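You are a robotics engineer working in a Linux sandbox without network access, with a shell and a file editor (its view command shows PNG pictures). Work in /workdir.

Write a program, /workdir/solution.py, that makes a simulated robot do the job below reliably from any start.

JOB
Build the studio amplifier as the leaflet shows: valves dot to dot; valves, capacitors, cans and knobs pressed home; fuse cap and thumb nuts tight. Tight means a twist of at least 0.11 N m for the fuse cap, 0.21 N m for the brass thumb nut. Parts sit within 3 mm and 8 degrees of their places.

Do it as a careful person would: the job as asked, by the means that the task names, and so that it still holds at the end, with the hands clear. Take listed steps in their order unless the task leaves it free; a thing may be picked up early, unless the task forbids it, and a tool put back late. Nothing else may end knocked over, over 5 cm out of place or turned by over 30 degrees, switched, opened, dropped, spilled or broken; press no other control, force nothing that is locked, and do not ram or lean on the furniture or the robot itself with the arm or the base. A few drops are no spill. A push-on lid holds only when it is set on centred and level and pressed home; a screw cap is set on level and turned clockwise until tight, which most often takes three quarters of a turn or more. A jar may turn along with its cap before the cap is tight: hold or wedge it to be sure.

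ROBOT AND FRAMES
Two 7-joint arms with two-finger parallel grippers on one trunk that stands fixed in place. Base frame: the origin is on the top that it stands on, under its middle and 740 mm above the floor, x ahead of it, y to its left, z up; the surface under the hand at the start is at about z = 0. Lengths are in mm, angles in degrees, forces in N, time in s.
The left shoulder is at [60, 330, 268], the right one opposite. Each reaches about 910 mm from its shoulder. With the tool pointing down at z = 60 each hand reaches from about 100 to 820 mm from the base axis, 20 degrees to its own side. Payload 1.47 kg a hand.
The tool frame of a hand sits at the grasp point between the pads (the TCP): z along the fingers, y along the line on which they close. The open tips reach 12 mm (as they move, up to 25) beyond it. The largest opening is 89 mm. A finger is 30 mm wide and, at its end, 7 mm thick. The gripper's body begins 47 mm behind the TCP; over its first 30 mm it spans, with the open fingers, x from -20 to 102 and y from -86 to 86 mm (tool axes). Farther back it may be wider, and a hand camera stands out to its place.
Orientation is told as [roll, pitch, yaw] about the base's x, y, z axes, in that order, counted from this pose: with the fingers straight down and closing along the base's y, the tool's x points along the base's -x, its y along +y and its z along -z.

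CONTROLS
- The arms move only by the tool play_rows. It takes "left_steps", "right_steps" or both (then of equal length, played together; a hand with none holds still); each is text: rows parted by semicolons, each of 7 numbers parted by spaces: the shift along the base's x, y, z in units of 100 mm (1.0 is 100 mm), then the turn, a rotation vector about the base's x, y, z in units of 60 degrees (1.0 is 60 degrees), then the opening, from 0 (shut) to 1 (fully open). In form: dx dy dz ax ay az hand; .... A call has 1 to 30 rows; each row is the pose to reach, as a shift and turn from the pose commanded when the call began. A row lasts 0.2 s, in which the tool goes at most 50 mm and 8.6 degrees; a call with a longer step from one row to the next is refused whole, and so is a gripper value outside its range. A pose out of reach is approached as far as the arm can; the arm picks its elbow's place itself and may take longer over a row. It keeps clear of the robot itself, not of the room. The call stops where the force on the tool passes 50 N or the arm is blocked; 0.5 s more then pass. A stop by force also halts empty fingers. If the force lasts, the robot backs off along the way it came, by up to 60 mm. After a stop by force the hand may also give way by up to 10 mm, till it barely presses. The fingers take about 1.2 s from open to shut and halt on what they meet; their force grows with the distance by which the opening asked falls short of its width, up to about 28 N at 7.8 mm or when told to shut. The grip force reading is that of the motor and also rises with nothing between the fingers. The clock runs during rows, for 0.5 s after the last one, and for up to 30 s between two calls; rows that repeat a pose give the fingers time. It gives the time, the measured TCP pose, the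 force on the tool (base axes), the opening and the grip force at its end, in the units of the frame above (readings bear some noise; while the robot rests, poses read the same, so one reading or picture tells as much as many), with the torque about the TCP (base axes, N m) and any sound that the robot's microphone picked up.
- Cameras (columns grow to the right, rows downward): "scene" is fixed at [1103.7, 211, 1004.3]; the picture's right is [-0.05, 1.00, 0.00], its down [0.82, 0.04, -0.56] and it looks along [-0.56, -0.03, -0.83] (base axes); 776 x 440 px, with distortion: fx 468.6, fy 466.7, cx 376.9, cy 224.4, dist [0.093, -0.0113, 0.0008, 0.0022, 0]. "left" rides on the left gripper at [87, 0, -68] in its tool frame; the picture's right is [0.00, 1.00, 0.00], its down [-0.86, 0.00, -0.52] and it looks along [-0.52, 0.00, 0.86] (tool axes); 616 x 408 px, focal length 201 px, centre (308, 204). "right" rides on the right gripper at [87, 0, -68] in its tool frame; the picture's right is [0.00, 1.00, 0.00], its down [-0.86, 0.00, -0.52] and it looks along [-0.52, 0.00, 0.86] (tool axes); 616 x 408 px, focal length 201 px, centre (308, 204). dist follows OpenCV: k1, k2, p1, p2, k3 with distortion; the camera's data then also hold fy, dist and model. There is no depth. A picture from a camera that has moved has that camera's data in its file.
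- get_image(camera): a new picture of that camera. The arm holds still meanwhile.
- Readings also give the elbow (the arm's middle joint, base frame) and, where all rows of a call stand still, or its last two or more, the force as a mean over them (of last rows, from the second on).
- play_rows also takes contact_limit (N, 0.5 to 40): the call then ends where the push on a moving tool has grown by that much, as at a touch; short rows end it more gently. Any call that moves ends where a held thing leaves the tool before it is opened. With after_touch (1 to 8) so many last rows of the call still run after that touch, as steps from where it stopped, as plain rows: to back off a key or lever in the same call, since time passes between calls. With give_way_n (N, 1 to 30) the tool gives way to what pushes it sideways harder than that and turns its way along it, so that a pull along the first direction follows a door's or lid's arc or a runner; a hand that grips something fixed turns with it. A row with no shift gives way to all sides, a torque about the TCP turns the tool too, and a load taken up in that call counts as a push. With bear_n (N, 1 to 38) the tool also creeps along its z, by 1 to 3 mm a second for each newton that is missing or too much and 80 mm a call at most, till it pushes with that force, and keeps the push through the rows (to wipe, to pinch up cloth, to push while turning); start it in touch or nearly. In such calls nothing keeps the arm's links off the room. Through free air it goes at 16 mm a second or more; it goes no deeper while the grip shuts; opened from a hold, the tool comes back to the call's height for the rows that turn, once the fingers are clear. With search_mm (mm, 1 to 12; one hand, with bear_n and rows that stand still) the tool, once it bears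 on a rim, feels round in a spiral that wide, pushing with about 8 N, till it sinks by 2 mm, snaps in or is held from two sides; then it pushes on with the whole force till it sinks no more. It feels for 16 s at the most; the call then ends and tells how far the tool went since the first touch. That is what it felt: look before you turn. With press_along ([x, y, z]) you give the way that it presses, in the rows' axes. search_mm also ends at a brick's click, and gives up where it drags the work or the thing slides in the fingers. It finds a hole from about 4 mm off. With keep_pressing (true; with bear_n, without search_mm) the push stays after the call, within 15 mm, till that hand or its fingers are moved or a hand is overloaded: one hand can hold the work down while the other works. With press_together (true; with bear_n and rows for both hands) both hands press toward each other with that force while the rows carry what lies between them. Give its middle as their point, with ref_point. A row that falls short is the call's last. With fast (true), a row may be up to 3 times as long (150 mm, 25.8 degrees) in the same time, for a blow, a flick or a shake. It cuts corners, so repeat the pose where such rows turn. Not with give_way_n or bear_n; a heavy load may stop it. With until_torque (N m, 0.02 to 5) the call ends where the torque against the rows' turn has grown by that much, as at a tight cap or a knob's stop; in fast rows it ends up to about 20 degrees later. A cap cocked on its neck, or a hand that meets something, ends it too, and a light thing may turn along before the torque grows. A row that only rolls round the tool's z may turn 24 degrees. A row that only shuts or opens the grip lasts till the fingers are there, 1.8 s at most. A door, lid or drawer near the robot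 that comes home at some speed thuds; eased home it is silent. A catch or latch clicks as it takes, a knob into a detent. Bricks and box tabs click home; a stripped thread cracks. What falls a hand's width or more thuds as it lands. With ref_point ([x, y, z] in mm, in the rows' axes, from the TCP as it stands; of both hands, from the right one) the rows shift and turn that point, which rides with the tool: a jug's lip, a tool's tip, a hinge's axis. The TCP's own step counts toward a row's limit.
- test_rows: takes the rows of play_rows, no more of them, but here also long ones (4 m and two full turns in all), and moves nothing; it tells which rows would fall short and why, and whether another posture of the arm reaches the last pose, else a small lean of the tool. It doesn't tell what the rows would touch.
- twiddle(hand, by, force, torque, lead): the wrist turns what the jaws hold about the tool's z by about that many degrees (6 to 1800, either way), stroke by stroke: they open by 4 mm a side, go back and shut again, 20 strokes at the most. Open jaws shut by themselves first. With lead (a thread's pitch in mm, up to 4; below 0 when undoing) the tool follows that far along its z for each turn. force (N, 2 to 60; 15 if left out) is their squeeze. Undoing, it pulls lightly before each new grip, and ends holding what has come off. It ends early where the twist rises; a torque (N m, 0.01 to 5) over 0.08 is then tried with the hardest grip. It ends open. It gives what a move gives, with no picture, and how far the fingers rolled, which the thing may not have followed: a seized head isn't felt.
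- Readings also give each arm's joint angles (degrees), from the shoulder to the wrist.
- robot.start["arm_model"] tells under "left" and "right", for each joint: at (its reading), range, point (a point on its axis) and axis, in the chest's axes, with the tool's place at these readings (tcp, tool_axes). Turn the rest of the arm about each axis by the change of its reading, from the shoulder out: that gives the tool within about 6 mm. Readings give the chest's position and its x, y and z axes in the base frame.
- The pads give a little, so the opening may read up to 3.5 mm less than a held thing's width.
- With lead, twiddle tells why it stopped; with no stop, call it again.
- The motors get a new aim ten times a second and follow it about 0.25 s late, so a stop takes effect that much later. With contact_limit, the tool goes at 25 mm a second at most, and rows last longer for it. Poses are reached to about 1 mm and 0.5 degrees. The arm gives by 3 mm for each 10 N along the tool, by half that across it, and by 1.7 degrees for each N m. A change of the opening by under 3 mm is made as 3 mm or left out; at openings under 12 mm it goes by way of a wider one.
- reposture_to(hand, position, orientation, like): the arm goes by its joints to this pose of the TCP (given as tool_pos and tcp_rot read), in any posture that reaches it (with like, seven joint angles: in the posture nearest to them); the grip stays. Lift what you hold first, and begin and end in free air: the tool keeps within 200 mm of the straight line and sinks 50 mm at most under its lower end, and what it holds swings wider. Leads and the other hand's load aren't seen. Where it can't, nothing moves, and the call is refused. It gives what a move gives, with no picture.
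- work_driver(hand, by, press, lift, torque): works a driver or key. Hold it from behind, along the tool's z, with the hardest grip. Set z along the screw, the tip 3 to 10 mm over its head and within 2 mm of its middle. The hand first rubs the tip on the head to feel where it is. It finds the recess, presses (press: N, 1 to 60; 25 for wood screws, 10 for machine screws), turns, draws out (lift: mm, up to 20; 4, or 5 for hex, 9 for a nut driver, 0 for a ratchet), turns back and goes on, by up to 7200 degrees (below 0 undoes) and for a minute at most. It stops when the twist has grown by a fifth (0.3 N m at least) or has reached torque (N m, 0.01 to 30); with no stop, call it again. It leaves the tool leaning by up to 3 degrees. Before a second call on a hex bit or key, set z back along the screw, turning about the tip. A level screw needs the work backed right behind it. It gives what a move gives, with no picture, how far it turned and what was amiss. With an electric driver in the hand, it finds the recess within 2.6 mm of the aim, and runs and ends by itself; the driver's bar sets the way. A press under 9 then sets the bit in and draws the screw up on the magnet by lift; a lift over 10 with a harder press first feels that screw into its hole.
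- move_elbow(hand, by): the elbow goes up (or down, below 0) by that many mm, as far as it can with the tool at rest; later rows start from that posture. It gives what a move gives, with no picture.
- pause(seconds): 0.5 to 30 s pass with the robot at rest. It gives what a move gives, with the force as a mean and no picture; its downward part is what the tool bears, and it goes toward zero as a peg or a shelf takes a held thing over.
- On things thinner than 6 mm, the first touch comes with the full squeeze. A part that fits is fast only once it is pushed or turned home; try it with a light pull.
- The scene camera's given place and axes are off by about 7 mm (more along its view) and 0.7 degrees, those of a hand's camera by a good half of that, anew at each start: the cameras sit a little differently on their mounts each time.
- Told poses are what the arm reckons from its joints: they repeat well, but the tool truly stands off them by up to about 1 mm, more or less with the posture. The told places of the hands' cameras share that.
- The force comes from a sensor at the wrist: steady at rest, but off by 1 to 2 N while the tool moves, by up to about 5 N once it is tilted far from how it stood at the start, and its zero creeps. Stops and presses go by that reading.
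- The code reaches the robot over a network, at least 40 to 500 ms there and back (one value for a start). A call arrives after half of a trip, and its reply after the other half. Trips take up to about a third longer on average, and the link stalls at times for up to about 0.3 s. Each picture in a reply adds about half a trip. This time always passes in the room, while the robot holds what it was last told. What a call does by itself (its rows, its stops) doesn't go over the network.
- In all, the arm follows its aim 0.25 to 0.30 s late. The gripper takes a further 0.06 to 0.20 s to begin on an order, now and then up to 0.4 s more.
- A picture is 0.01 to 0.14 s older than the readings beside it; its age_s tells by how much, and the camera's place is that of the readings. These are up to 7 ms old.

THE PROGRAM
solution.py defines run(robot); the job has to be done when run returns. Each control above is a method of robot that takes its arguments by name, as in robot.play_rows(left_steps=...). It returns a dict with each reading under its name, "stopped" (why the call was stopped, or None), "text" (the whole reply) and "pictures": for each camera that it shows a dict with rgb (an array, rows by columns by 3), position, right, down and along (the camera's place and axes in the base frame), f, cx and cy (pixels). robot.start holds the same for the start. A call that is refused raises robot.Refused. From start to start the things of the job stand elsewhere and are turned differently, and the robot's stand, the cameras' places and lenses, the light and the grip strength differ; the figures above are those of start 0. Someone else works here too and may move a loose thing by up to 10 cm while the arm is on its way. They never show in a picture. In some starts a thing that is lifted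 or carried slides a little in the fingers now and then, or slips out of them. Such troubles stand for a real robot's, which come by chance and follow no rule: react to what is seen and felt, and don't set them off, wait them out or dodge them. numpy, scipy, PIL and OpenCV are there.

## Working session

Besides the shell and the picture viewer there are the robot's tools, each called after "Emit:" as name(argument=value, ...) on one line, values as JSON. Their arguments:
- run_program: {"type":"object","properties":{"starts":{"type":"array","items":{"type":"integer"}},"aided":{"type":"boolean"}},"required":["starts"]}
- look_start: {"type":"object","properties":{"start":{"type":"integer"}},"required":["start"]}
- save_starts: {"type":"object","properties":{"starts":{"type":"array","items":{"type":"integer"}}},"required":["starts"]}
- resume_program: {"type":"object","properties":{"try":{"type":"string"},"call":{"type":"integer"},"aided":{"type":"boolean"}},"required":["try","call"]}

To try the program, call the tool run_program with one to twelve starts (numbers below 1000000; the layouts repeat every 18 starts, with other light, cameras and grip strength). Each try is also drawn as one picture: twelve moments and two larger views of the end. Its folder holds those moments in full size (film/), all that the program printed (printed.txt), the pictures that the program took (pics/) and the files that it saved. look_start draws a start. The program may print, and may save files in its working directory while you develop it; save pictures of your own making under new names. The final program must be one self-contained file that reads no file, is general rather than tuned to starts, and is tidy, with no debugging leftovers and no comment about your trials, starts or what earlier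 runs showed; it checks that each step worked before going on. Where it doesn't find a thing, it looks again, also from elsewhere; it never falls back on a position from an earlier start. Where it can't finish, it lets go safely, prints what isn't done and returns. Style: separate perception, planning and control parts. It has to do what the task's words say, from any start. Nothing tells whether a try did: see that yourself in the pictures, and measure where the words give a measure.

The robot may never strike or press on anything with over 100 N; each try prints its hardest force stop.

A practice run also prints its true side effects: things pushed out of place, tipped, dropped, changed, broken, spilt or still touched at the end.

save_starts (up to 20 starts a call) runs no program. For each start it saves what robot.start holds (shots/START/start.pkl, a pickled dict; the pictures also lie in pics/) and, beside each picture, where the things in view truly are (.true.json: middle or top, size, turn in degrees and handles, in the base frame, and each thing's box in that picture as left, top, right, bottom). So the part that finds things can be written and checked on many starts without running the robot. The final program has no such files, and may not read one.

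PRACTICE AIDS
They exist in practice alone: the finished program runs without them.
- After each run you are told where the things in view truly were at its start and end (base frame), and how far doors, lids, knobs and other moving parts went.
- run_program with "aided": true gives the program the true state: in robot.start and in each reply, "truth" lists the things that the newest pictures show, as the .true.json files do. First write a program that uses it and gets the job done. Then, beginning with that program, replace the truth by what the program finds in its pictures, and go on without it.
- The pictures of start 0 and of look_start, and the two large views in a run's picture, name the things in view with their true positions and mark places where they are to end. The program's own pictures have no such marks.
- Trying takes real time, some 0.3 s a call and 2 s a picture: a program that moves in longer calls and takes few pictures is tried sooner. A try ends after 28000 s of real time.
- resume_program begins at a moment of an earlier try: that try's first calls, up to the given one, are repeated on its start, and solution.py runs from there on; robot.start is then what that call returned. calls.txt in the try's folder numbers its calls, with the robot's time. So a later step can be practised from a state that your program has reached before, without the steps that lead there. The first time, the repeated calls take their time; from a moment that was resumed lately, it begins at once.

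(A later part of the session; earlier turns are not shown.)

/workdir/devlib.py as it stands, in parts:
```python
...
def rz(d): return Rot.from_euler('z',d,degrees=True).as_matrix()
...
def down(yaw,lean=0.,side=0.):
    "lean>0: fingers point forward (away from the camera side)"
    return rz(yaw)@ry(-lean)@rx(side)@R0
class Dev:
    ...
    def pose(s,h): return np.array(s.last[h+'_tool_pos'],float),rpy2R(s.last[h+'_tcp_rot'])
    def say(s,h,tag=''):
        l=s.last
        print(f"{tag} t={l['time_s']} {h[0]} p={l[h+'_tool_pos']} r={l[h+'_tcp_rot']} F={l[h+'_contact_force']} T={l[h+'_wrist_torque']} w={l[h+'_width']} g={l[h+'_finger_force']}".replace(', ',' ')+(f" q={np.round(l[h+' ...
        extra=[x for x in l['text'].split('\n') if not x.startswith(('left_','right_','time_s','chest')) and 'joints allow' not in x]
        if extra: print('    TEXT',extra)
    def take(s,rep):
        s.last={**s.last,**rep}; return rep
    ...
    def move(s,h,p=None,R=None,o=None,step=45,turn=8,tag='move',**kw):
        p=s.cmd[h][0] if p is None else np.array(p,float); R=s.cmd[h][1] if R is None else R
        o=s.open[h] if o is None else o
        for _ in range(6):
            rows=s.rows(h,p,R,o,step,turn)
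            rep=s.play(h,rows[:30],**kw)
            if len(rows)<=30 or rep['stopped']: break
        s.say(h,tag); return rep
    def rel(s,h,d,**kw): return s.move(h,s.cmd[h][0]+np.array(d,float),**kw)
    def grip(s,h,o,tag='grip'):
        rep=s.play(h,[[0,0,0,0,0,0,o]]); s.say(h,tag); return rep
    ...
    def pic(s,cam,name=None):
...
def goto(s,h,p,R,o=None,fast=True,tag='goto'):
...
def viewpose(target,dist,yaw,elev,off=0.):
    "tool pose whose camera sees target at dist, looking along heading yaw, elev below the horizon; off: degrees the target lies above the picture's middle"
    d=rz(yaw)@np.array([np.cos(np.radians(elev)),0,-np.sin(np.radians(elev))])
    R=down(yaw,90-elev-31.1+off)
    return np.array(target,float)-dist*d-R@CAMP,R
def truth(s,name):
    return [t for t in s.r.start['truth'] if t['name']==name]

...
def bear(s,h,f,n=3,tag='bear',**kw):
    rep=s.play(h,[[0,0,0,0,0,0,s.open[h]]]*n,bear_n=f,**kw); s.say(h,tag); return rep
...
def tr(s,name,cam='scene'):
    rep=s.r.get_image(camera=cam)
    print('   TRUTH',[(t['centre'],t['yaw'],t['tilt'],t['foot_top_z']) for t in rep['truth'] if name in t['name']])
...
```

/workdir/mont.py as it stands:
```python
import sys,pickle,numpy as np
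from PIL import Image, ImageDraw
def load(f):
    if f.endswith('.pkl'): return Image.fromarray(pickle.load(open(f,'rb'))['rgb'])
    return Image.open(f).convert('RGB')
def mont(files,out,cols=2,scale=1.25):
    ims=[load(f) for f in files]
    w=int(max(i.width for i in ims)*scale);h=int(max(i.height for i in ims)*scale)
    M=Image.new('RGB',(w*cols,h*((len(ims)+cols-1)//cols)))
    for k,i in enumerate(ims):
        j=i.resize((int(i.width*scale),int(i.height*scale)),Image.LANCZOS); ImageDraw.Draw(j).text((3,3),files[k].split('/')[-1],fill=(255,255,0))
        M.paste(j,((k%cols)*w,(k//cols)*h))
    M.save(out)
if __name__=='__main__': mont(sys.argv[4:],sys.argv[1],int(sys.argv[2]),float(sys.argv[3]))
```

View /workdir/v/a.png

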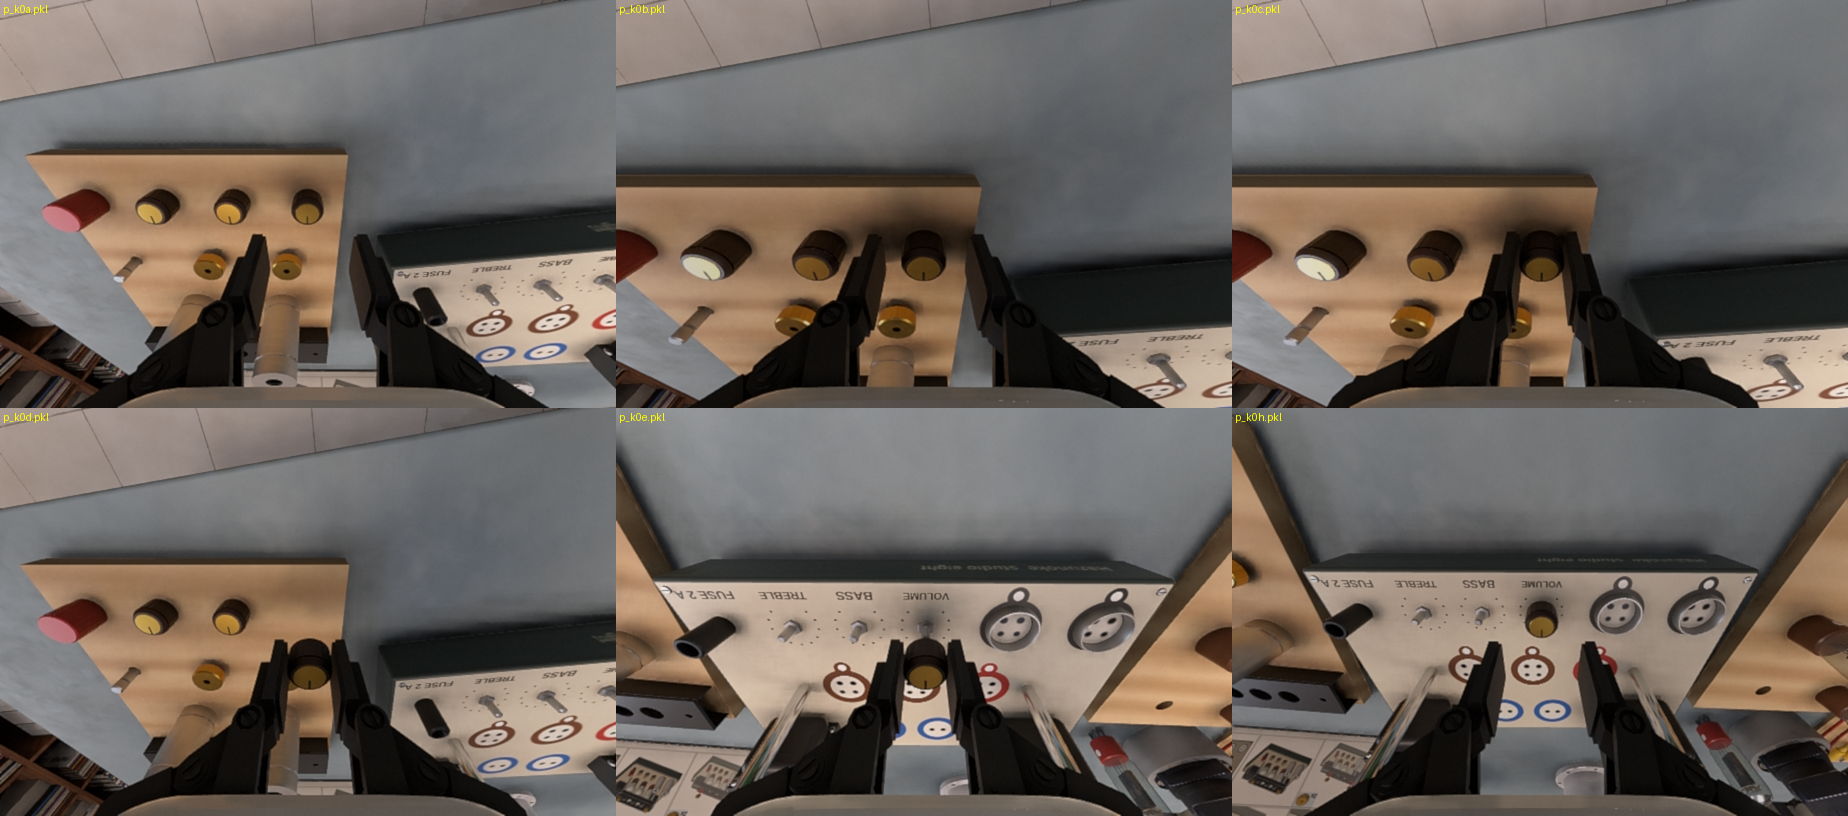

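```bash
cd /workdir; cat >> devlib.py <<'E'
def fit(s,h,p,R,drop,f=28,tag='',search=4):
    s.goto(h,p,R); s.move(h,p,R,tag='settle'); s.pic(h,tag+'over')
    s.move(h,np.array(p)-(0,0,drop),contact_limit=3,step=3,tag='touch'); s.tr(tag[:3],h)
    s.bear(h,f,search_mm=search); s.pic(h,tag+'in'); s.tr(tag[:3],h)
def pick(s,h,p,R,o,tag,high=230,lift=60):
    p=np.array(p,float)
    s.goto(h,np.r_[p[:2],high],R,o=o); s.goto(h,p+(0,0,50),R); s.pic(h,tag+'pre')
    s.move(h,p,R); s.grip(h,0); s.pic(h,tag+'grip'); s.rel(h,(0,0,lift),step=20); s.pic(h,tag+'held'); s.tr(tag[:3],h)
    s.goto(h,np.r_[p[:2],max(high,p[2]+lift)],R)
def leave(s,h,o,up,tag):
    s.rel(h,(0,0,3),contact_limit=5,step=1,tag='pull')
    s.grip(h,o); s.rel(h,(0,0,up)); s.pic(h,tag+'done'); s.tr(tag[:3],h)
Dev.fit=fit;Dev.pick=pick;Dev.leave=leave
E
cat > exp.py <<'E'
def run(robot):
    d=Dev(robot)
    x=robot.start['left_tool_pos'][0]
    if abs(x-488.5)<1: left(d)
    elif abs(x-413.5)<1: right(d)
    else: lying(d)
def left(d):
    cy=45.02;o=np.array([398.45,138.4,0]);off=np.array([-1.0,0.6,0])
    def C(u,v,z): return o+rz(cy)@np.array([u,v,z])
    h='left';ty=37
    d.goto('right',(330,-250,330),down(0))
    f=np.array(truth(d,'cartridge fuse')[0]['centre'])+off
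    R=down(180,-12); z=R[:,2]
    d.pick(h,np.r_[f[:2],36]-z*16,R,0.4,'fuse',high=200)
    R2=rz(-30)@R
    d.fit(h,C(140,-68,36-5+77+8)-R2[:,2]*16,R2,40,6,'fuse'); d.grip(h,0.3); d.rel(h,(0,0,60)); d.pic(h,'fusedone'); d.tr('fuse',h)
    f=np.array(truth(d,'fuse cap')[0]['centre'])+off
    R=down(180,-20); z=R[:,2]
    d.pick(h,np.r_[f[:2],37]-z*14,R,0.55,'fuse cap',high=150)
    st=np.array([610,230,0.])
    d.goto(h,np.r_[st[:2],100]-z*14,R); d.move(h,np.r_[st[:2],45]-z*14,R);d.move(h,np.r_[st[:2],30]-z*14,R,contact_limit=2,step=3); d.grip(h,0.55); d.rel(h,(0,0,60)); d.tr('cap',h)
    R=down(cy+90)
    d.pick(h,np.r_[st[:2],50],R,0.55,'cap',high=130)
    d.fit(h,C(140,-68,30+77+15),R,30,6,'cap')
    for i in range(3):
        d.take(d.r.twiddle(hand=h,by=720,force=15,torque=0.16,lead=2)); d.cmd[h]=d.pose(h); d.open[h]=d.last[h+'_width']/88.8; d.say(h,'twiddle'); d.tr('cap',h)
    d.rel(h,(0,0,60)); d.pic(h,'capdone')
    for t,u in zip(truth(d,'shield can'),(-135,-70)):
        f=np.array(t['centre'])+off
        d.pick(h,np.r_[f[:2],90],down(ty+90),0.75,f'can{u}')
        d.goto(h,C(60,-120,230),down(cy+90));d.goto(h,C(u,-68,230),down(cy+90))
        d.fit(h,C(u,-68,70+59+10),down(cy+90),30,28,f'can{u}'); d.leave(h,0.6,70,f'can{u}')
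        d.goto(h,C(60,-120,230),down(cy+90))
    g=truth(d,'valve guard')[0];f=np.array(g['centre'])+off
    d.pick(h,np.r_[f[:2],47],down(ty+180),0.9,'guard',high=260)
    d.fit(h,C(0,0,47-41+183+25),down(cy+180),50,8,'guard'); d.grip(h,0.9); d.rel(h,(0,0,60)); d.pic(h,'guarddone'); d.tr('gua',h)
    d.goto(h,(660,270,150),down(ty+90)); d.pic(h,'nuts')
def right(d):
    cy=45.0;o=np.array([400.0,138.7,0]);off=np.array([0,0.5,0])
    def C(u,v,z): return o+rz(cy)@np.array([u,v,z])
    h='right'
    d.goto('left',(450,450,330),down(0))
    for i,(t,u) in enumerate(zip(truth(d,'can capacitor'),(-22,34))):
        f=np.array(t['centre'])+off
        d.pick(h,np.r_[f[:2],82],down(t['yaw']-90),0.6,f'capac{i}',high=280)
        d.goto(h,C(u,68,280),down(cy-90))
        d.fit(h,C(u,68,82-7+50+8),down(cy-90+(0,20)[i]),30,28,f'capac{i}'); d.leave(h,0.47,100,f'capac{i}')
        d.goto(h,C(u,68,280),down(cy-90))
    for i,(t,u) in enumerate(zip(truth(d,'driver valve')[::-1],(-70,-135))):
        f=np.array(t['centre'])+off
        d.pick(h,np.r_[f[:2],72],down(t['yaw']+90),0.5,f'driver{i}',high=230)
        d.goto(h,C(u,-68,200),down(cy+90))
        d.fit(h,C(u,-68,72+59+8),down(cy+90+(0,12)[i]),40,28,f'driver{i}'); d.leave(h,0.5,80,f'driver{i}')
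    for i,(t,u,a) in enumerate(zip(truth(d,'output valve')+truth(d,'rectifier valve'),(0,62,-62),(90,0,180))):
        f=np.array(t['centre'])+off; z0,z1=t['foot_top_z']
        d.goto(h,np.r_[d.cmd[h][0][:2],330],d.cmd[h][1])
        d.pick(h,np.r_[f[:2],z1-20],down(t['yaw']+a),0.75,f'{t["name"][:3]}{i}',high=320)
        d.goto(h,C(u,0,320),down(cy+a))
        d.fit(h,C(u,0,z1-20-z0+50+8),down(cy+a),30,28,f'{t["name"][:3]}{i}'); d.leave(h,0.65,100,f'{t["name"][:3]}{i}')
def lying(d):
    h='right';k=0
    d.goto('left',(450,450,330),down(0))
    for t in d.r.start['truth']:
        if t['name'] in('can capacitor','driver valve','rectifier valve','output valve') and (t['tilt'] or t['centre'][0]>240 or t['name'][0]=='r'):
            c=np.array(t['centre'])
            for yaw in (-40,-130,-220,-290):
                p,R=viewpose(c,230,yaw,65,10); p[2]=max(p[2],185 if c[0]>300 else 220)
                d.goto(h,p,R); d.pic(h,f'{t["name"][:3]}{k}');k+=1
E
cat devlib.py exp.py > solution.py; ls runs/005_start0/film
```

```text
00_0s.png
01_6s.png
02_19s.png
03_26s.png
04_32s.png
05_37s.png
06_48s.png
07_54s.png
08_59s.png
09_66s.png
10_78s.png
11_80s.png
```

Emit:
run_program(starts=[0,2,4], aided=true)

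```text
start 0: the program ran to its end; ended at 321 s after 142 calls; force stops 0; side effects: none; picture: runs/006_start0/film.png
truly, at the start (base frame, mm): amplifier chassis middle [400.0, 138.0, 92.0], turned 45.0 degrees; cartridge fuse middle [774.0, 350.0, 24.0], turned 37.0 degrees; valve guard middle [615.0, 420.0, 31.0], turned 37.0 degrees; can capacitor middle [251.0, -193.0, 50.0], turned 42.0 degrees; can capacitor middle [155.0, -146.0, 50.0], turned 42.0 degrees; driver valve middle [318.0, -242.0, 40.0], turned -63.0 degrees; driver valve middle [366.0, -188.0, 40.0], turned 150.0 degrees; rectifier valve middle [92.0, 63.0, 54.0], turned 133.0 degrees; output valve middle [222.0, -85.0, 65.0], turned 42.0 degrees; output valve middle [73.0, -85.0, 65.0], turned 42.0 degrees; fluted knob middle [677.0, 189.0, 29.0], turned 37.0 degrees; fluted knob middle [725.0, 225.0, 29.0], turned 37.0 degrees; fluted knob middle [772.0, 261.0, 29.0], turned 37.0 degrees; shield can middle [613.0, 323.0, 57.0], turned 37.0 degrees; shield can middle [693.0, 383.0, 57.0], turned 37.0 degrees; fuse cap middle [820.0, 298.0, 33.0], turned 37.0 degrees
truly, at the end (base frame, mm): amplifier chassis middle [371.0, 158.0, 92.0], turned 30.0 degrees; valve guard middle [302.0, 286.0, 48.0], turned -43.0 degrees; can capacitor middle [251.0, -193.0, 50.0], turned 42.0 degrees; can capacitor middle [155.0, -146.0, 50.0], turned 42.0 degrees; driver valve middle [318.0, -242.0, 40.0], turned -63.0 degrees; driver valve middle [366.0, -188.0, 40.0], turned 150.0 degrees; rectifier valve middle [92.0, 63.0, 54.0], turned 133.0 degrees; output valve middle [222.0, -85.0, 65.0], turned 42.0 degrees; output valve middle [73.0, -85.0, 65.0], turned 42.0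 degrees; fluted knob middle [677.0, 189.0, 29.0], turned 37.0 degrees; fluted knob middle [725.0, 225.0, 29.0], turned 37.0 degrees; fluted knob middle [772.0, 261.0, 29.0], turned 37.0 degrees; shield can middle [354.0, -11.0, 37.0], turned 48.0 degrees; shield can middle [430.0, 26.0, 21.0], turned 28.0 degrees; fuse cap middle [526.0, 169.0, 81.0], turned 26.0 degrees; brass thumb nut middle [652.0, 255.0, 28.0], turned 37.0 degrees

start 2: the program ran to its end; ended at 215 s after 174 calls; force stops 0; side effects: none; picture: runs/006_start2/film.png
truly, at the start (base frame, mm): amplifier chassis middle [400.0, 138.0, 92.0], turned 45.0 degrees; cartridge fuse middle [809.0, 255.0, 19.0], turned 51.0 degrees; valve guard middle [591.0, 456.0, 31.0], turned 38.0 degrees; can capacitor middle [279.0, -187.0, 50.0], turned 45.0 degrees; can capacitor middle [180.0, -145.0, 50.0], turned 45.0 degrees; driver valve middle [287.0, -261.0, 40.0], turned 143.0 degrees; driver valve middle [332.0, -217.0, 40.0], turned 90.0 degrees; rectifier valve middle [130.0, 77.0, 54.0], turned -34.0 degrees; output valve middle [244.0, -81.0, 65.0], turned 45.0 degrees; output valve middle [95.0, -88.0, 65.0], turned 45.0 degrees; fluted knob middle [656.0, 226.0, 29.0], turned 38.0 degrees; fluted knob middle [703.0, 263.0, 29.0], turned 38.0 degrees; fluted knob middle [750.0, 300.0, 29.0], turned 38.0 degrees; shield can middle [590.0, 359.0, 57.0], turned 38.0 degrees; shield can middle [669.0, 420.0, 57.0], turned 38.0 degrees; fuse cap middle [798.0, 336.0, 33.0], turned 38.0 degrees
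truly, at the end (base frame, mm): amplifier chassis middle [400.0, 138.0, 92.0], turned 45.0 degrees; cartridge fuse middle [809.0, 255.0, 19.0], turned 51.0 degrees; valve guard middle [591.0, 456.0, 31.0], turned 38.0 degrees; can capacitor middle [336.0, 171.0, 80.0], turned 45.0 degrees; can capacitor middle [302.0, 281.0, 43.0], turned 43.0 degrees; driver valve middle [463.0, -121.0, 15.0], turned 44.0 degrees; driver valve middle [398.0, 41.0, 76.0], turned 45.0 degrees; rectifier valve middle [357.0, 95.0, 95.0], turned 45.0 degrees; output valve middle [400.0, 138.0, 95.0], turned 45.0 degrees; output valve middle [443.0, 179.0, 101.0], turned 45.0 degrees; fluted knob middle [656.0, 226.0, 29.0], turned 38.0 degrees; fluted knob middle [703.0, 263.0, 29.0], turned 38.0 degrees; fluted knob middle [750.0, 300.0, 29.0], turned 38.0 degrees; shield can middle [590.0, 359.0, 57.0], turned 38.0 degrees; shield can middle [669.0, 420.0, 57.0], turned 38.0 degrees; fuse cap middle [798.0, 336.0, 33.0], turned 38.0 degrees

start 4: the program ran to its end; ended at 42 s after 37 calls; force stops 0; side effects: none; picture: runs/006_start4/film.png
truly, at the start (base frame, mm): amplifier chassis middle [400.0, 138.0, 92.0], turned 45.0 degrees; cartridge fuse middle [708.0, 161.0, 19.0], turned 56.0 degrees; valve guard middle [549.0, 424.0, 31.0], turned 47.0 degrees; can capacitor middle [370.0, -178.0, 16.0], turned 134.0 degrees; can capacitor middle [166.0, -159.0, 50.0], turned 45.0 degrees; driver valve middle [326.0, -76.0, 40.0], turned -146.0 degrees; driver valve middle [443.0, -92.0, 14.0], turned -33.0 degrees; rectifier valve middle [90.0, 69.0, 18.0], turned 47.0 degrees; output valve middle [230.0, -96.0, 65.0], turned 45.0 degrees; output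 valve middle [81.0, -103.0, 65.0], turned 45.0 degrees; fluted knob middle [650.0, 207.0, 29.0], turned 47.0 degrees; fluted knob middle [691.0, 251.0, 29.0], turned 47.0 degrees; fluted knob middle [732.0, 295.0, 29.0], turned 47.0 degrees; shield can middle [565.0, 327.0, 57.0], turned 47.0 degrees; shield can middle [633.0, 401.0, 57.0], turned 47.0 degrees; fuse cap middle [773.0, 339.0, 33.0], turned 47.0 degrees
truly, at the end (base frame, mm): amplifier chassis middle [400.0, 138.0, 92.0], turned 45.0 degrees; cartridge fuse middle [708.0, 161.0, 19.0], turned 56.0 degrees; valve guard middle [549.0, 424.0, 31.0], turned 47.0 degrees; can capacitor middle [370.0, -178.0, 16.0], turned 134.0 degrees; can capacitor middle [166.0, -159.0, 50.0], turned 45.0 degrees; driver valve middle [326.0, -76.0, 40.0], turned -146.0 degrees; driver valve middle [443.0, -92.0, 14.0], turned -33.0 degrees; rectifier valve middle [90.0, 69.0, 18.0], turned 47.0 degrees; output valve middle [230.0, -96.0, 65.0], turned 45.0 degrees; output valve middle [81.0, -103.0, 65.0], turned 45.0 degrees; fluted knob middle [650.0, 207.0, 29.0], turned 47.0 degrees; fluted knob middle [691.0, 251.0, 29.0], turned 47.0 degrees; fluted knob middle [732.0, 295.0, 29.0], turned 47.0 degrees; shield can middle [565.0, 327.0, 57.0], turned 47.0 degrees; shield can middle [633.0, 401.0, 57.0], turned 47.0 degrees; fuse cap middle [773.0, 339.0, 33.0], turned 47.0 degrees
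```

```bash
cd /workdir; cat > lg.sh <<'E'
#!/bin/bash
grep -v '^goto\|^settle' $1/log.txt | sed -e "s/; the commanded pose.*//; s/the force on the tool changed by as much as was asked/CONTACT/; s/ (left hand)//; s/ (right hand)//; s/\.0\([], )]\)/\1/g; s/ r=\[[^]]*\]//; s/    TEXT/ T/"
E
chmod +x lg.sh; ./lg.sh runs/006_start0
```

```text
move t=8 l p=[769.5 351.4 51.9] F=[-0.4 0.9 1.3] T=[-0.13 -0.03 -0.01] w=35.7 g=0.1
grip t=9.4 l p=[769.4 350.9 51.4] F=[-0.4 0.8 1] T=[-0.11 -0.01 -0.01] w=9.6 g=28.1
move t=10.7 l p=[769.3 349.9 111.4] F=[-0.2 0.8 1] T=[-0.12 0.01 -0.01] w=9.6 g=27.6
   TRUTH [([774, 350, 84], 37, 0, [65, 103]), ([820, 298, 33], 37, 0, [20, 46])]
touch t=19.3 l p=[542.3 191.1 101.5] F=[-0.6 0.6 1.8] T=[-0.04 0.01 0.01] w=9.6 g=28.1
 T ["stopped in row 13: CONTACT
   TRUTH [([547, 189, 74], 7, 0, [55, 93]), ([820, 298, 33], 37, 0, [20, 46])]
bear t=36.6 l p=[543.3 190.9 101.3] F=[-1.8 1.4 6.9] T=[-0.03 0.04 0.02] w=9.6 g=28.6
 T ['the left tool went since the first touch: [0.6, -0.1, 0.1]']
   TRUTH [([547, 188, 74], 6, 0, [55, 93]), ([820, 298, 33], 37, 0, [20, 46])]
grip t=38.4 l p=[543.1 191 101.3] F=[-0.7 0.5 1.4] T=[-0.06 -0.06 0.01] w=26.4 g=0.0
move t=39.4 l p=[542.9 191.7 159.5] F=[-0.4 0.5 1.2] T=[-0.07 -0.04 0.01] w=26.4 g=0.0
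   TRUTH [([547, 188, 71], 3, 0, [52, 90]), ([820, 298, 33], 37, 0, [20, 46])]
move t=44.9 l p=[813.6 298.7 48.8] F=[-0.6 1.3 1.4] T=[-0.19 0 -0.04] w=48.3 g=0.0
grip t=46.5 l p=[813.6 298.7 48.9] F=[-0.7 1.3 1.9] T=[-0.21 0 -0.05] w=24.3 g=27.9
move t=47.8 l p=[813.6 299.3 108.5] F=[-0.5 1.4 1.3] T=[-0.19 0.01 -0.05] w=24.3 g=27.5
   TRUTH [([547, 188, 71], 3, 0, [52, 90]), ([820, 299, 93], 37, 0, [80, 106])]
move t=52.9 l p=[605.2 230.2 57.2] F=[-0.3 1.2 1.4] T=[-0.17 0.04 -0.04] w=24.3 g=28.4
move t=54.4 l p=[605 229.6 48.6] F=[-0.4 1.4 2] T=[-0.18 0 -0.04] w=24.3 g=27.9
 T ["stopped in row 5: CONTACT
grip t=55.8 l p=[604.8 230.5 48.7] F=[-0.6 1.1 1.4] T=[-0.15 -0.01 -0.03] w=48.9 g=0.1
move t=56.8 l p=[604.9 230.8 108.3] F=[-0.4 1.2 1.5] T=[-0.18 0.02 -0.04] w=48.9 g=0.0
   TRUTH [([251, -193, 50], 42, 0, [7, 92]), ([155, -146, 50], 42, 0, [7, 92]), ([612, 230, 33], 37, 0, [20, 46])]
move t=60.5 l p=[609.9 230.6 50.3] F=[-0.1 -0.3 0.3] T=[0.04 -0.02 0] w=48.9 g=0.0
grip t=61.9 l p=[609.9 230.6 50.2] F=[0 -0.3 0.5] T=[0.04 0.01 0] w=25.5 g=28.1
move t=63.3 l p=[609.7 230.9 110] F=[-0.1 -0.1 0] T=[0.02 -0.02 0] w=25.5 g=27.6
   TRUTH [([251, -193, 50], 42, 0, [7, 92]), ([155, -146, 50], 42, 0, [7, 92]), ([611, 229, 93], 37, 1, [80, 106])]
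touch t=68.6 l p=[545.7 189.9 102.6] F=[0 0.3 1] T=[0 0.02 0.02] w=25.2 g=28.2
 T ["stopped in row 9: CONTACT
   TRUTH [([251, -193, 50], 42, 0, [7, 92]), ([155, -146, 50], 42, 0, [7, 92]), ([547, 189, 86], 36, 0, [73, 99])]
bear t=76 l p=[545.4 190.1 102.4] F=[0.5 0 0.4] T=[-0.02 0.03 0.03] w=25.2 g=27.7
 T ['the left tool went since the first touch: [-0.2, 0.2, -0.1]', 'stopped in row 3: it sank and bears again, or is held from two sides
   TRUTH [([251, -193, 50], 42, 0, [7, 92]), ([155, -146, 50], 42, 0, [7, 92]), ([547, 189, 86], 34, 0, [73, 99])]
twiddle t=142.6 l p=[531.5 173.5 99] F=[-0.1 -0.3 0.4] T=[0.05 -0.01 0.01] w=37.5 g=0.1
 T ['fingers rolled: 720.0', 'strokes: 8']
   TRUTH [([251, -193, 50], 42, 0, [7, 92]), ([155, -146, 50], 42, 0, [7, 92]), ([532, 173, 82], 5, 0, [69, 95])]
twiddle t=193.2 l p=[525.3 169.7 97.6] F=[-0.1 -0.4 0.4] T=[0.06 -0.02 0] w=37.5 g=0.0
 T ['fingers rolled: 308.0', 'strokes: 7', 'stopped: the twist at the wrist rose to the torque asked for']
   TRUTH [([251, -193, 50], 42, 0, [7, 92]), ([155, -146, 50], 42, 0, [7, 92]), ([526, 169, 81], 25, 0, [68, 94])]
twiddle t=205.7 l p=[525.4 169.6 97.5] F=[-0.2 0 0.1] T=[0 -0.03 0] w=38.4 g=0.1
 T ['fingers rolled: 1.0', 'strokes: 2', 'stopped: the twist at the wrist rose to the torque asked for']
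   TRUTH [([251, -193, 50], 42, 0, [7, 92]), ([155, -146, 50], 42, 0, [7, 92]), ([526, 169, 81], 26, 0, [68, 94])]
move t=206.8 l p=[525.2 169.8 157.1] F=[-0.1 -0.1 0.1] T=[0.02 -0.01 0.01] w=38.4 g=0.0
move t=212 l p=[612.6 323.3 89.4] F=[-0.1 -0.5 0.3] T=[0.06 -0.04 0.01] w=66.3 g=0.0
grip t=214 l p=[612.3 323.3 89.1] F=[0.1 -0.2 0.4] T=[0.03 -0.01 0] w=43.5 g=27.0
move t=215.3 l p=[612.6 323.9 148.7] F=[0 -0.3 -0.3] T=[0.05 -0.01 0] w=43.5 g=27.8
   TRUTH [([251, -193, 50], 42, 0, [7, 92]), ([155, -146, 50], 42, 0, [7, 92]), ([613, 323, 117], 37, 0, [80, 154]), ([693, 383, 57], 37, 0, [20, 94])]
touch t=226.4 l p=[351.5 -5.7 108.4] F=[-0.1 -0.1 -0.1] T=[0.01 -0.03 0] w=43.5 g=27.4
   TRUTH [([251, -193, 50], 42, 0, [7, 92]), ([155, -146, 50], 42, 0, [7, 92]), ([352, -6, 76], 45, 0, [39, 113]), ([693, 383, 57], 37, 0, [20, 94])]
bear t=245.9 l p=[354.7 -9.7 66.5] F=[0.5 1.6 5.8] T=[0.07 -0.12 0.01] w=43.5 g=26.7
 T ['the left tool went since the first touch: [3, -3.9, -2.9]']
   TRUTH [([251, -193, 50], 42, 0, [7, 92]), ([155, -146, 50], 42, 0, [7, 92]), ([355, -10, 37], 48, 0, [0, 74]), ([693, 383, 57], 37, 0, [20, 94])]
pull t=247.3 l p=[353.7 -9.5 66.4] F=[-0.1 0 0.9] T=[0.03 -0.06 0] w=43.5 g=26.8
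grip t=248.5 l p=[353.6 -9.5 66.3] F=[-0.2 -0.2 0.1] T=[0.02 -0.03 0] w=53.1 g=0.1
move t=249.5 l p=[352.8 -9.6 136] F=[-0.2 -0.1 0.1] T=[0.01 -0.04 0] w=53.1 g=0.1
   TRUTH [([251, -193, 50], 42, 0, [7, 92]), ([155, -146, 50], 42, 0, [7, 92]), ([354, -11, 37], 48, 0, [0, 74]), ([693, 383, 57], 37, 0, [20, 94])]
move t=256.5 l p=[690.5 383.4 87.5] F=[-0.1 -0.2 0.4] T=[0.02 -0.03 0] w=66.3 g=0.1
grip t=258.7 l p=[690.6 383.4 87.6] F=[-0.1 -0.2 0.3] T=[0.03 -0.04 0] w=43.5 g=27.8
move t=260 l p=[690.3 383.1 146.9] F=[-0.6 -0.2 -0.1] T=[0.03 -0.09 -0.01] w=43.5 g=28.0
   TRUTH [([251, -193, 50], 42, 0, [7, 92]), ([155, -146, 50], 42, 0, [7, 92]), ([354, -11, 37], 48, 0, [0, 74]), ([692, 382, 117], 37, 0, [80, 155])]
touch t=268.3 l p=[396.1 40.7 117.1] F=[-0.1 -0.5 0] T=[0.07 -0.02 0] w=43.5 g=28.0
 T ["stopped in row 9: CONTACT
   TRUTH [([251, -193, 50], 42, 0, [7, 92]), ([155, -146, 50], 42, 0, [7, 92]), ([354, -11, 37], 48, 0, [0, 74]), ([396, 41, 87], 45, 2, [49, 125])]
bear t=285.6 l p=[395.5 35.9 115] F=[2.6 -0.8 8.9] T=[0.19 -0.31 -0.07] w=43.5 g=27.6
 T ['the left tool went since the first touch: [-1.7, -3.3, -1.6]']
   TRUTH [([251, -193, 50], 42, 0, [7, 92]), ([155, -146, 50], 42, 0, [7, 92]), ([354, -11, 37], 48, 0, [0, 74]), ([393, 39, 86], 44, 8, [46, 127])]
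pull t=287.2 l p=[392.4 36.9 115.5] F=[0.4 -0.2 1.3] T=[0.06 -0.12 -0.02] w=43.5 g=27.3
 T ["stopped in row 3: CONTACT
grip t=288.4 l p=[392.5 36.8 115.4] F=[-0.3 -0.2 0.2] T=[0.02 -0.05 0] w=53.1 g=0.1
move t=289.6 l p=[392.2 37.6 185.5] F=[-0.2 -0.3 0.1] T=[0.04 -0.03 -0.01] w=53.1 g=0.1
   TRUTH [([251, -193, 50], 42, 0, [7, 92]), ([155, -146, 50], 42, 0, [7, 92]), ([354, -11, 37], 48, 0, [0, 74]), ([427, 25, 21], 28, 90, [-9, 52])]
move t=295.3 l p=[614.1 421.2 46.4] F=[-0.2 -0.3 0.4] T=[0.03 -0.05 0] w=80.4 g=0.0
grip t=297.3 l p=[613.9 421.2 46.9] F=[-0.6 -0.4 0.4] T=[0.17 -0.16 0.02] w=56.1 g=28.0
move t=298.5 l p=[613.2 420.9 106.8] F=[-0.4 -0.4 -1.3] T=[0.06 -0.06 -0.01] w=56.1 g=27.5
   TRUTH [([614, 421, 91], 37, 0, [80, 101])]
touch t=307 l p=[398.5 139.4 191.5] F=[-0.3 -0.3 -1.2] T=[0.04 -0.06 0] w=56.1 g=27.5
 T ["stopped in row 10: CONTACT
   TRUTH [([399, 139, 175], 45, 0, [164, 186])]
bear t=315.9 l p=[401.4 142.7 142.3] F=[-0.7 -0.5 2.9] T=[0.23 -0.3 -0.05] w=56.1 g=27.7
 T ['the left tool went since the first touch: [2.7, 4.1, -46.8]']
   TRUTH [([403, 144, 129], 46, 29, [64, 195])]
grip t=317.9 l p=[401 142.8 142.6] F=[-0.4 0.2 0] T=[-0.03 -0.05 -0.01] w=79.5 g=0.0
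move t=318.9 l p=[401.3 143.5 201.2] F=[-0.4 0.4 0.3] T=[-0.07 -0.06 -0.02] w=79.5 g=0.1
   TRUTH [([398, 140, 120], 44, 32, [50, 189])]
```

```bash
cd /workdir; ./lg.sh runs/006_start2 | grep -v '^move\|^grip\|TRUTH' | cut -c1-170; ls runs/006_start0/film runs/006_start2/film | tr '\n' ' '; grep twiddle -B1 runs/006_start0/log.txt | cut -c1-150
```

```text
   goto: predicted short 9.502442335368308 [  49.45  -26.58  -53.26  113.7   -21.15   83.43 -175.  ]
touch t=16.7 r p=[335.9 172 124] F=[-0.7 -0.2 -0.3] T=[-0.02 0.01 0] w=31.9 g=28.3
 T ["stopped in row 5: CONTACT
bear t=19.9 r p=[335.7 172.1 112.9] F=[-0.7 -0.4 0.6] T=[-0.01 -0.03 0.01] w=31.9 g=28.0
 T ['the right tool went since the first touch: [-0.2, -0.1, -11.2]', 'heard: snap', 'stopped in row 3: it sank and bears again, or is held from two sides
pull t=21.7 r p=[335.6 172.2 112.9] F=[-0.5 -0.2 -0.6] T=[-0.03 -0.04 0] w=31.9 g=28.2
 T ["stopped in row 3: CONTACT
touch t=41.2 r p=[375.6 211.7 125.5] F=[-0.4 0.4 0] T=[-0.05 0.01 0] w=31.9 g=27.2
 T ["stopped in row 5: CONTACT
bear t=58.5 r p=[376.1 212.2 125.1] F=[0.4 -1.6 7.1] T=[-0.17 -0.11 0.01] w=31.9 g=27.5
 T ['the right tool went since the first touch: [0.3, 0.4, -0.2]']
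pull t=60.1 r p=[375.9 212.1 125.1] F=[0.8 -0.4 2.9] T=[-0.04 -0.14 -0.02] w=31.9 g=28.1
touch t=79.3 r p=[397.4 41.7 118.7] F=[-0.2 1 -0.3] T=[0.06 -0.07 -0.01] w=26.4 g=27.9
 T ["stopped in row 8: CONTACT
bear t=83.3 r p=[398.1 43.2 105.9] F=[-1.1 -0.4 0.7] T=[0.16 -0.08 -0.01] w=26.4 g=27.6
 T ['the right tool went since the first touch: [0.3, 1.1, -10.2]', 'heard: snap', 'stopped in row 3: it sank and bears again, or is held from two sides
pull t=84.9 r p=[398 43.3 105.9] F=[-0.7 -0.5 -0.8] T=[0.11 -0.04 -0.02] w=26.4 g=27.7
 T ["stopped in row 3: CONTACT
touch t=104.5 r p=[351.8 -3.8 123.1] F=[-0.6 -0.5 0.8] T=[0 -0.04 -0.01] w=26.4 g=28.3
 T ["stopped in row 8: CONTACT
bear t=121.9 r p=[352.6 -4.7 122.4] F=[-0.4 1.3 5.7] T=[0.05 -0.06 0.02] w=26.4 g=26.9
 T ['the right tool went since the first touch: [-0.4, -1.6, -0.6]']
pull t=123.4 r p=[351.6 -5.7 122.2] F=[-0.7 0 3] T=[-0.02 -0.03 -0.01] w=26.4 g=27.2
 T ["stopped in row 3: CONTACT
touch t=141.1 r p=[399.3 139.2 145.3] F=[-0.2 -0.7 -0.7] T=[-0.03 0.04 -0.02] w=44.9 g=27.5
 T ["stopped in row 5: CONTACT
bear t=145.1 r p=[399.9 140.1 133.8] F=[-0.7 -0.7 0] T=[0.04 0.01 -0.02] w=44.9 g=27.1
 T ['the right tool went since the first touch: [0.5, 0.4, -10.1]', 'heard: snap', 'stopped in row 3: it sank and bears again, or is held from two sides
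pull t=146.9 r p=[399.9 140.1 133.8] F=[-0.2 -0.4 -1.4] T=[0.07 -0.05 -0.03] w=44.9 g=27.4
 T ["stopped in row 3: CONTACT
touch t=168.1 r p=[443.7 183.6 144.3] F=[0 0.3 -0.3] T=[0.01 -0.02 0] w=44.9 g=28.0
 T ["stopped in row 6: CONTACT
bear t=185.5 r p=[443.4 179 138.4] F=[1.1 3.6 5.9] T=[0.19 0 0.6] w=44.9 g=27.1
 T ['the right tool went since the first touch: [-0.9, -4.3, -4.4]']
pull t=187 r p=[442.9 178.8 138.4] F=[1.6 3.6 2] T=[0.2 -0.08 0.6] w=44.9 g=27.7
touch t=206.1 r p=[356.5 94.6 135.5] F=[0 0.1 -0.5] T=[0.07 -0.03 -0.02] w=36 g=27.9
 T ["stopped in row 6: CONTACT
bear t=210.1 r p=[358.4 97.4 127.6] F=[-1.6 -0.8 1] T=[-0.02 -0.17 -0.01] w=36 g=28.1
 T ['the right tool went since the first touch: [1.5, 2.5, -5.4]', 'stopped in row 3: it sank and bears again, or is held from two sides
pull t=211.9 r p=[358.5 97.3 129] F=[-0.7 -0.7 2] T=[-0.02 0 -0.01] w=36 g=27.5
 T ["stopped in row 3: CONTACT
runs/006_start0/film: 00_0s.png 01_11s.png 02_37s.png 03_43s.png 04_54s.png 05_65s.png 06_143s.png 07_206s.png 08_246s.png 09_260s.png 10_303s.png 11_321s.png  runs/006_start2/film: 00_0s.png 01_12s.png 02_26s.png 03_59s.png 04_70s.png 05_83s.png 06_97s.png 07_122s.png 08_136s.png 09_162s.png 10_196s.png 11_215s.png    TRUTH [([251.0, -193.0, 50.0], 42.0, 0, [7.0, 92.0]), ([155.0, -146.0, 50.0], 42.0, 0, [7.0, 92.0]), ([547.0, 189.0, 86.0], 34.0, 0, [73.0, 99.0])]
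twiddle t=142.6 l p=[531.5 173.5 99.0] r=[-0.4 1.4 111.0] F=[-0.1 -0.3 0.4] T=[0.05 -0.01 0.01] w=37.5 g=0.1
--
   TRUTH [([251.0, -193.0, 50.0], 42.0, 0, [7.0, 92.0]), ([155.0, -146.0, 50.0], 42.0, 0, [7.0, 92.0]), ([532.0, 173.0, 82.0], 5.0, 0, [69.0, 95.0])]
twiddle t=193.2 l p=[525.3 169.7 97.6] r=[1.1 0.4 -172.2] F=[-0.1 -0.4 0.4] T=[0.06 -0.02 0.0] w=37.5 g=0.0
--
   TRUTH [([251.0, -193.0, 50.0], 42.0, 0, [7.0, 92.0]), ([155.0, -146.0, 50.0], 42.0, 0, [7.0, 92.0]), ([526.0, 169.0, 81.0], 25.0, 0, [68.0, 94.0])]
twiddle t=205.7 l p=[525.4 169.6 97.5] r=[0.5 0.4 -174.5] F=[-0.2 0.0 0.1] T=[0.0 -0.03 0.0] w=38.4 g=0.1
```

View /workdir/runs/006_start0/film.png

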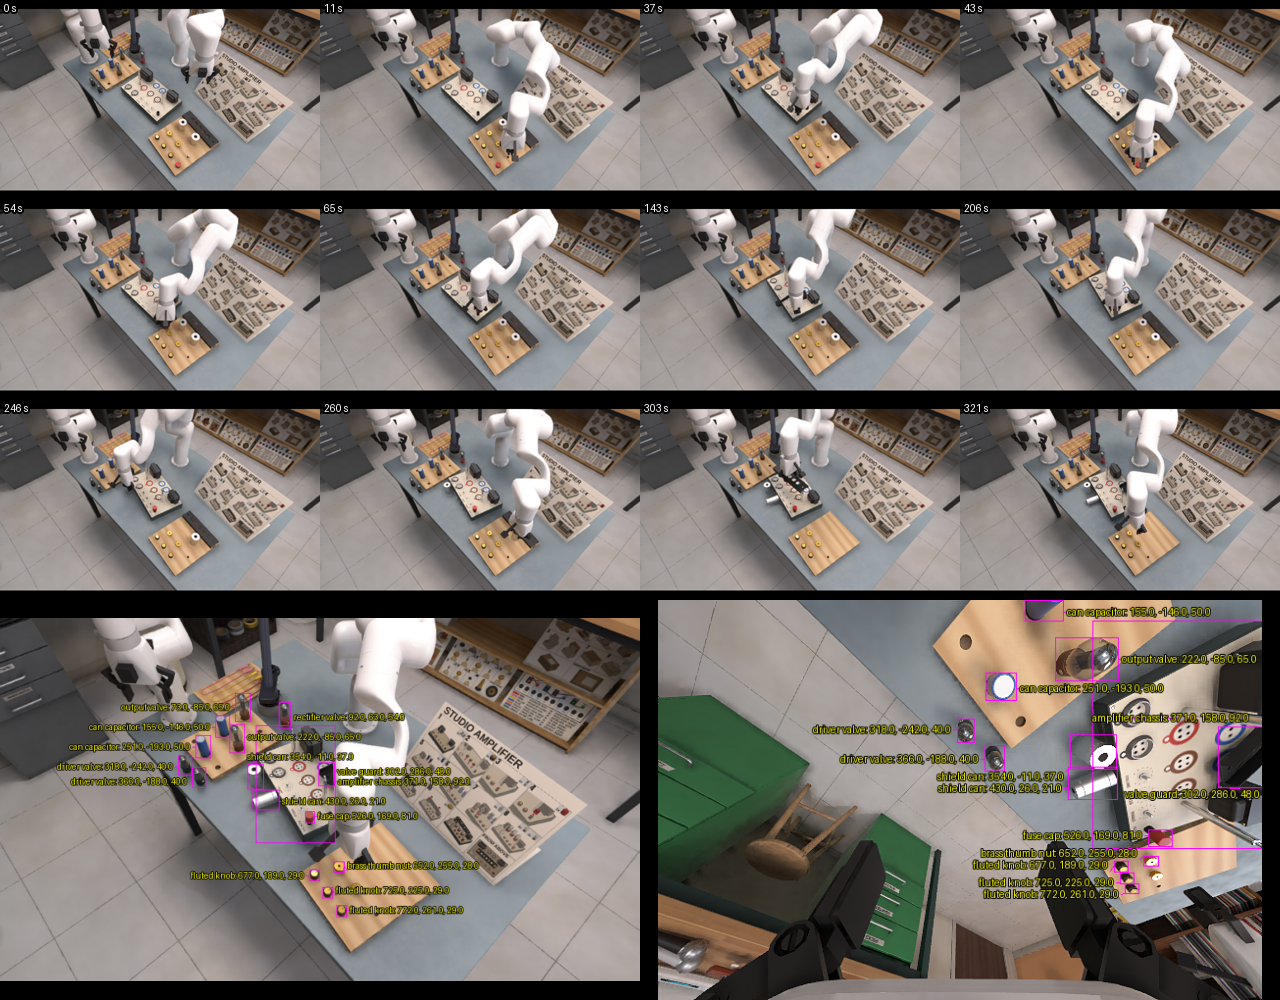

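```bash
cd /workdir; grep -v TRUTH runs/006_start2/log.txt | tail -32 | cut -c1-190 | grep -v TEXT| awk 'NR>=1 && NR<=8 || NR>=19'; python3 mont.py v/a.png 3 1.0 runs/006_start2/p_{capac0held,driver0held,out0held,out1in,rec2in,rec2done}.pkl runs/006_start0/p_{fuseover,capover,can-135held}.pkl
```

```text
move t=156.9 r p=[94.8 -87.0 103.1] r=[0.1 0.0 45.0] F=[-0.3 0.2 -0.5] T=[-0.04 -0.04 -0.01] w=67.2 g=0.1
grip t=158.8 r p=[94.9 -87.2 103.2] r=[0.2 -0.1 45.0] F=[-0.1 0.0 0.1] T=[0.0 -0.02 -0.01] w=44.9 g=27.0
move t=160.2 r p=[94.5 -87.7 163.5] r=[0.2 -0.1 45.0] F=[-0.5 0.0 -1.0] T=[0.01 -0.07 0.0] w=44.9 g=28.0
goto t=161.7 r p=[94.8 -87.2 320.7] r=[0.1 -0.2 45.0] F=[-0.2 0.2 -0.6] T=[-0.03 -0.02 -0.01] w=44.9 g=27.7 q=[  1 -75  36 135  38 111 163]
goto t=164.0 r p=[444.3 183.3 320.3] r=[0.2 -0.1 45.1] F=[-0.1 -0.4 -0.8] T=[0.05 -0.05 -0.01] w=44.9 g=27.1 q=[-104  -54  110   40   52  106  172]
goto t=165.4 r p=[443.6 182.5 155.6] r=[0.2 0.0 45.0] F=[-0.6 0.0 -0.8] T=[-0.01 -0.09 0.0] w=44.9 g=27.5 q=[-87 -61 108  73  57  84 162]
settle t=166.2 r p=[443.6 182.8 155.8] r=[0.2 0.0 45.0] F=[-0.5 -0.1 -0.8] T=[0.01 -0.07 -0.01] w=44.9 g=27.5
touch t=168.1 r p=[443.7 183.6 144.3] r=[0.2 -0.1 45.0] F=[0.0 0.3 -0.3] T=[0.01 -0.02 0.0] w=44.9 g=28.0
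goto t=200.6 r p=[130.7 76.7 320.5] r=[0.0 0.2 145.9] F=[-0.1 0.0 -0.5] T=[0.0 -0.02 -0.01] w=36.0 g=28.3 q=[ -9 -46  62 112  39  93  80]
goto t=202.2 r p=[355.6 94.6 320.4] r=[-0.3 0.2 -134.7] F=[-0.8 0.1 -1.7] T=[0.01 -0.11 -0.02] w=36.0 g=28.3 q=[-64 -19 107  92  18  82  -3]
goto t=203.4 r p=[356.1 93.6 145.7] r=[-0.3 0.3 -134.9] F=[-0.3 0.0 -0.9] T=[-0.02 -0.05 0.01] w=36.0 g=28.0 q=[-68 -28 116 112  30  58 -11]
settle t=204.2 r p=[356.3 94.5 145.4] r=[-0.2 0.3 -134.8] F=[-0.6 0.0 -0.6] T=[-0.01 -0.08 -0.01] w=36.0 g=28.0
touch t=206.1 r p=[356.5 94.6 135.5] r=[-0.2 0.3 -134.9] F=[0.0 0.1 -0.5] T=[0.07 -0.03 -0.02] w=36.0 g=27.9
bear t=210.1 r p=[358.4 97.4 127.6] r=[0.2 -1.9 -135.1] F=[-1.6 -0.8 1.0] T=[-0.02 -0.17 -0.01] w=36.0 g=28.1
pull t=211.9 r p=[358.5 97.3 129.0] r=[0.1 -2.0 -135.1] F=[-0.7 -0.7 2.0] T=[-0.02 0.0 -0.01] w=36.0 g=27.5
grip t=213.3 r p=[358.4 97.4 128.0] r=[0.1 -2.0 -135.1] F=[-0.2 -0.3 -0.2] T=[0.04 -0.03 -0.01] w=57.6 g=0.1
move t=214.5 r p=[358.4 96.8 228.6] r=[0.0 -1.8 -135.1] F=[-0.5 -0.3 -0.7] T=[0.05 -0.07 -0.01] w=57.6 g=0.1
```

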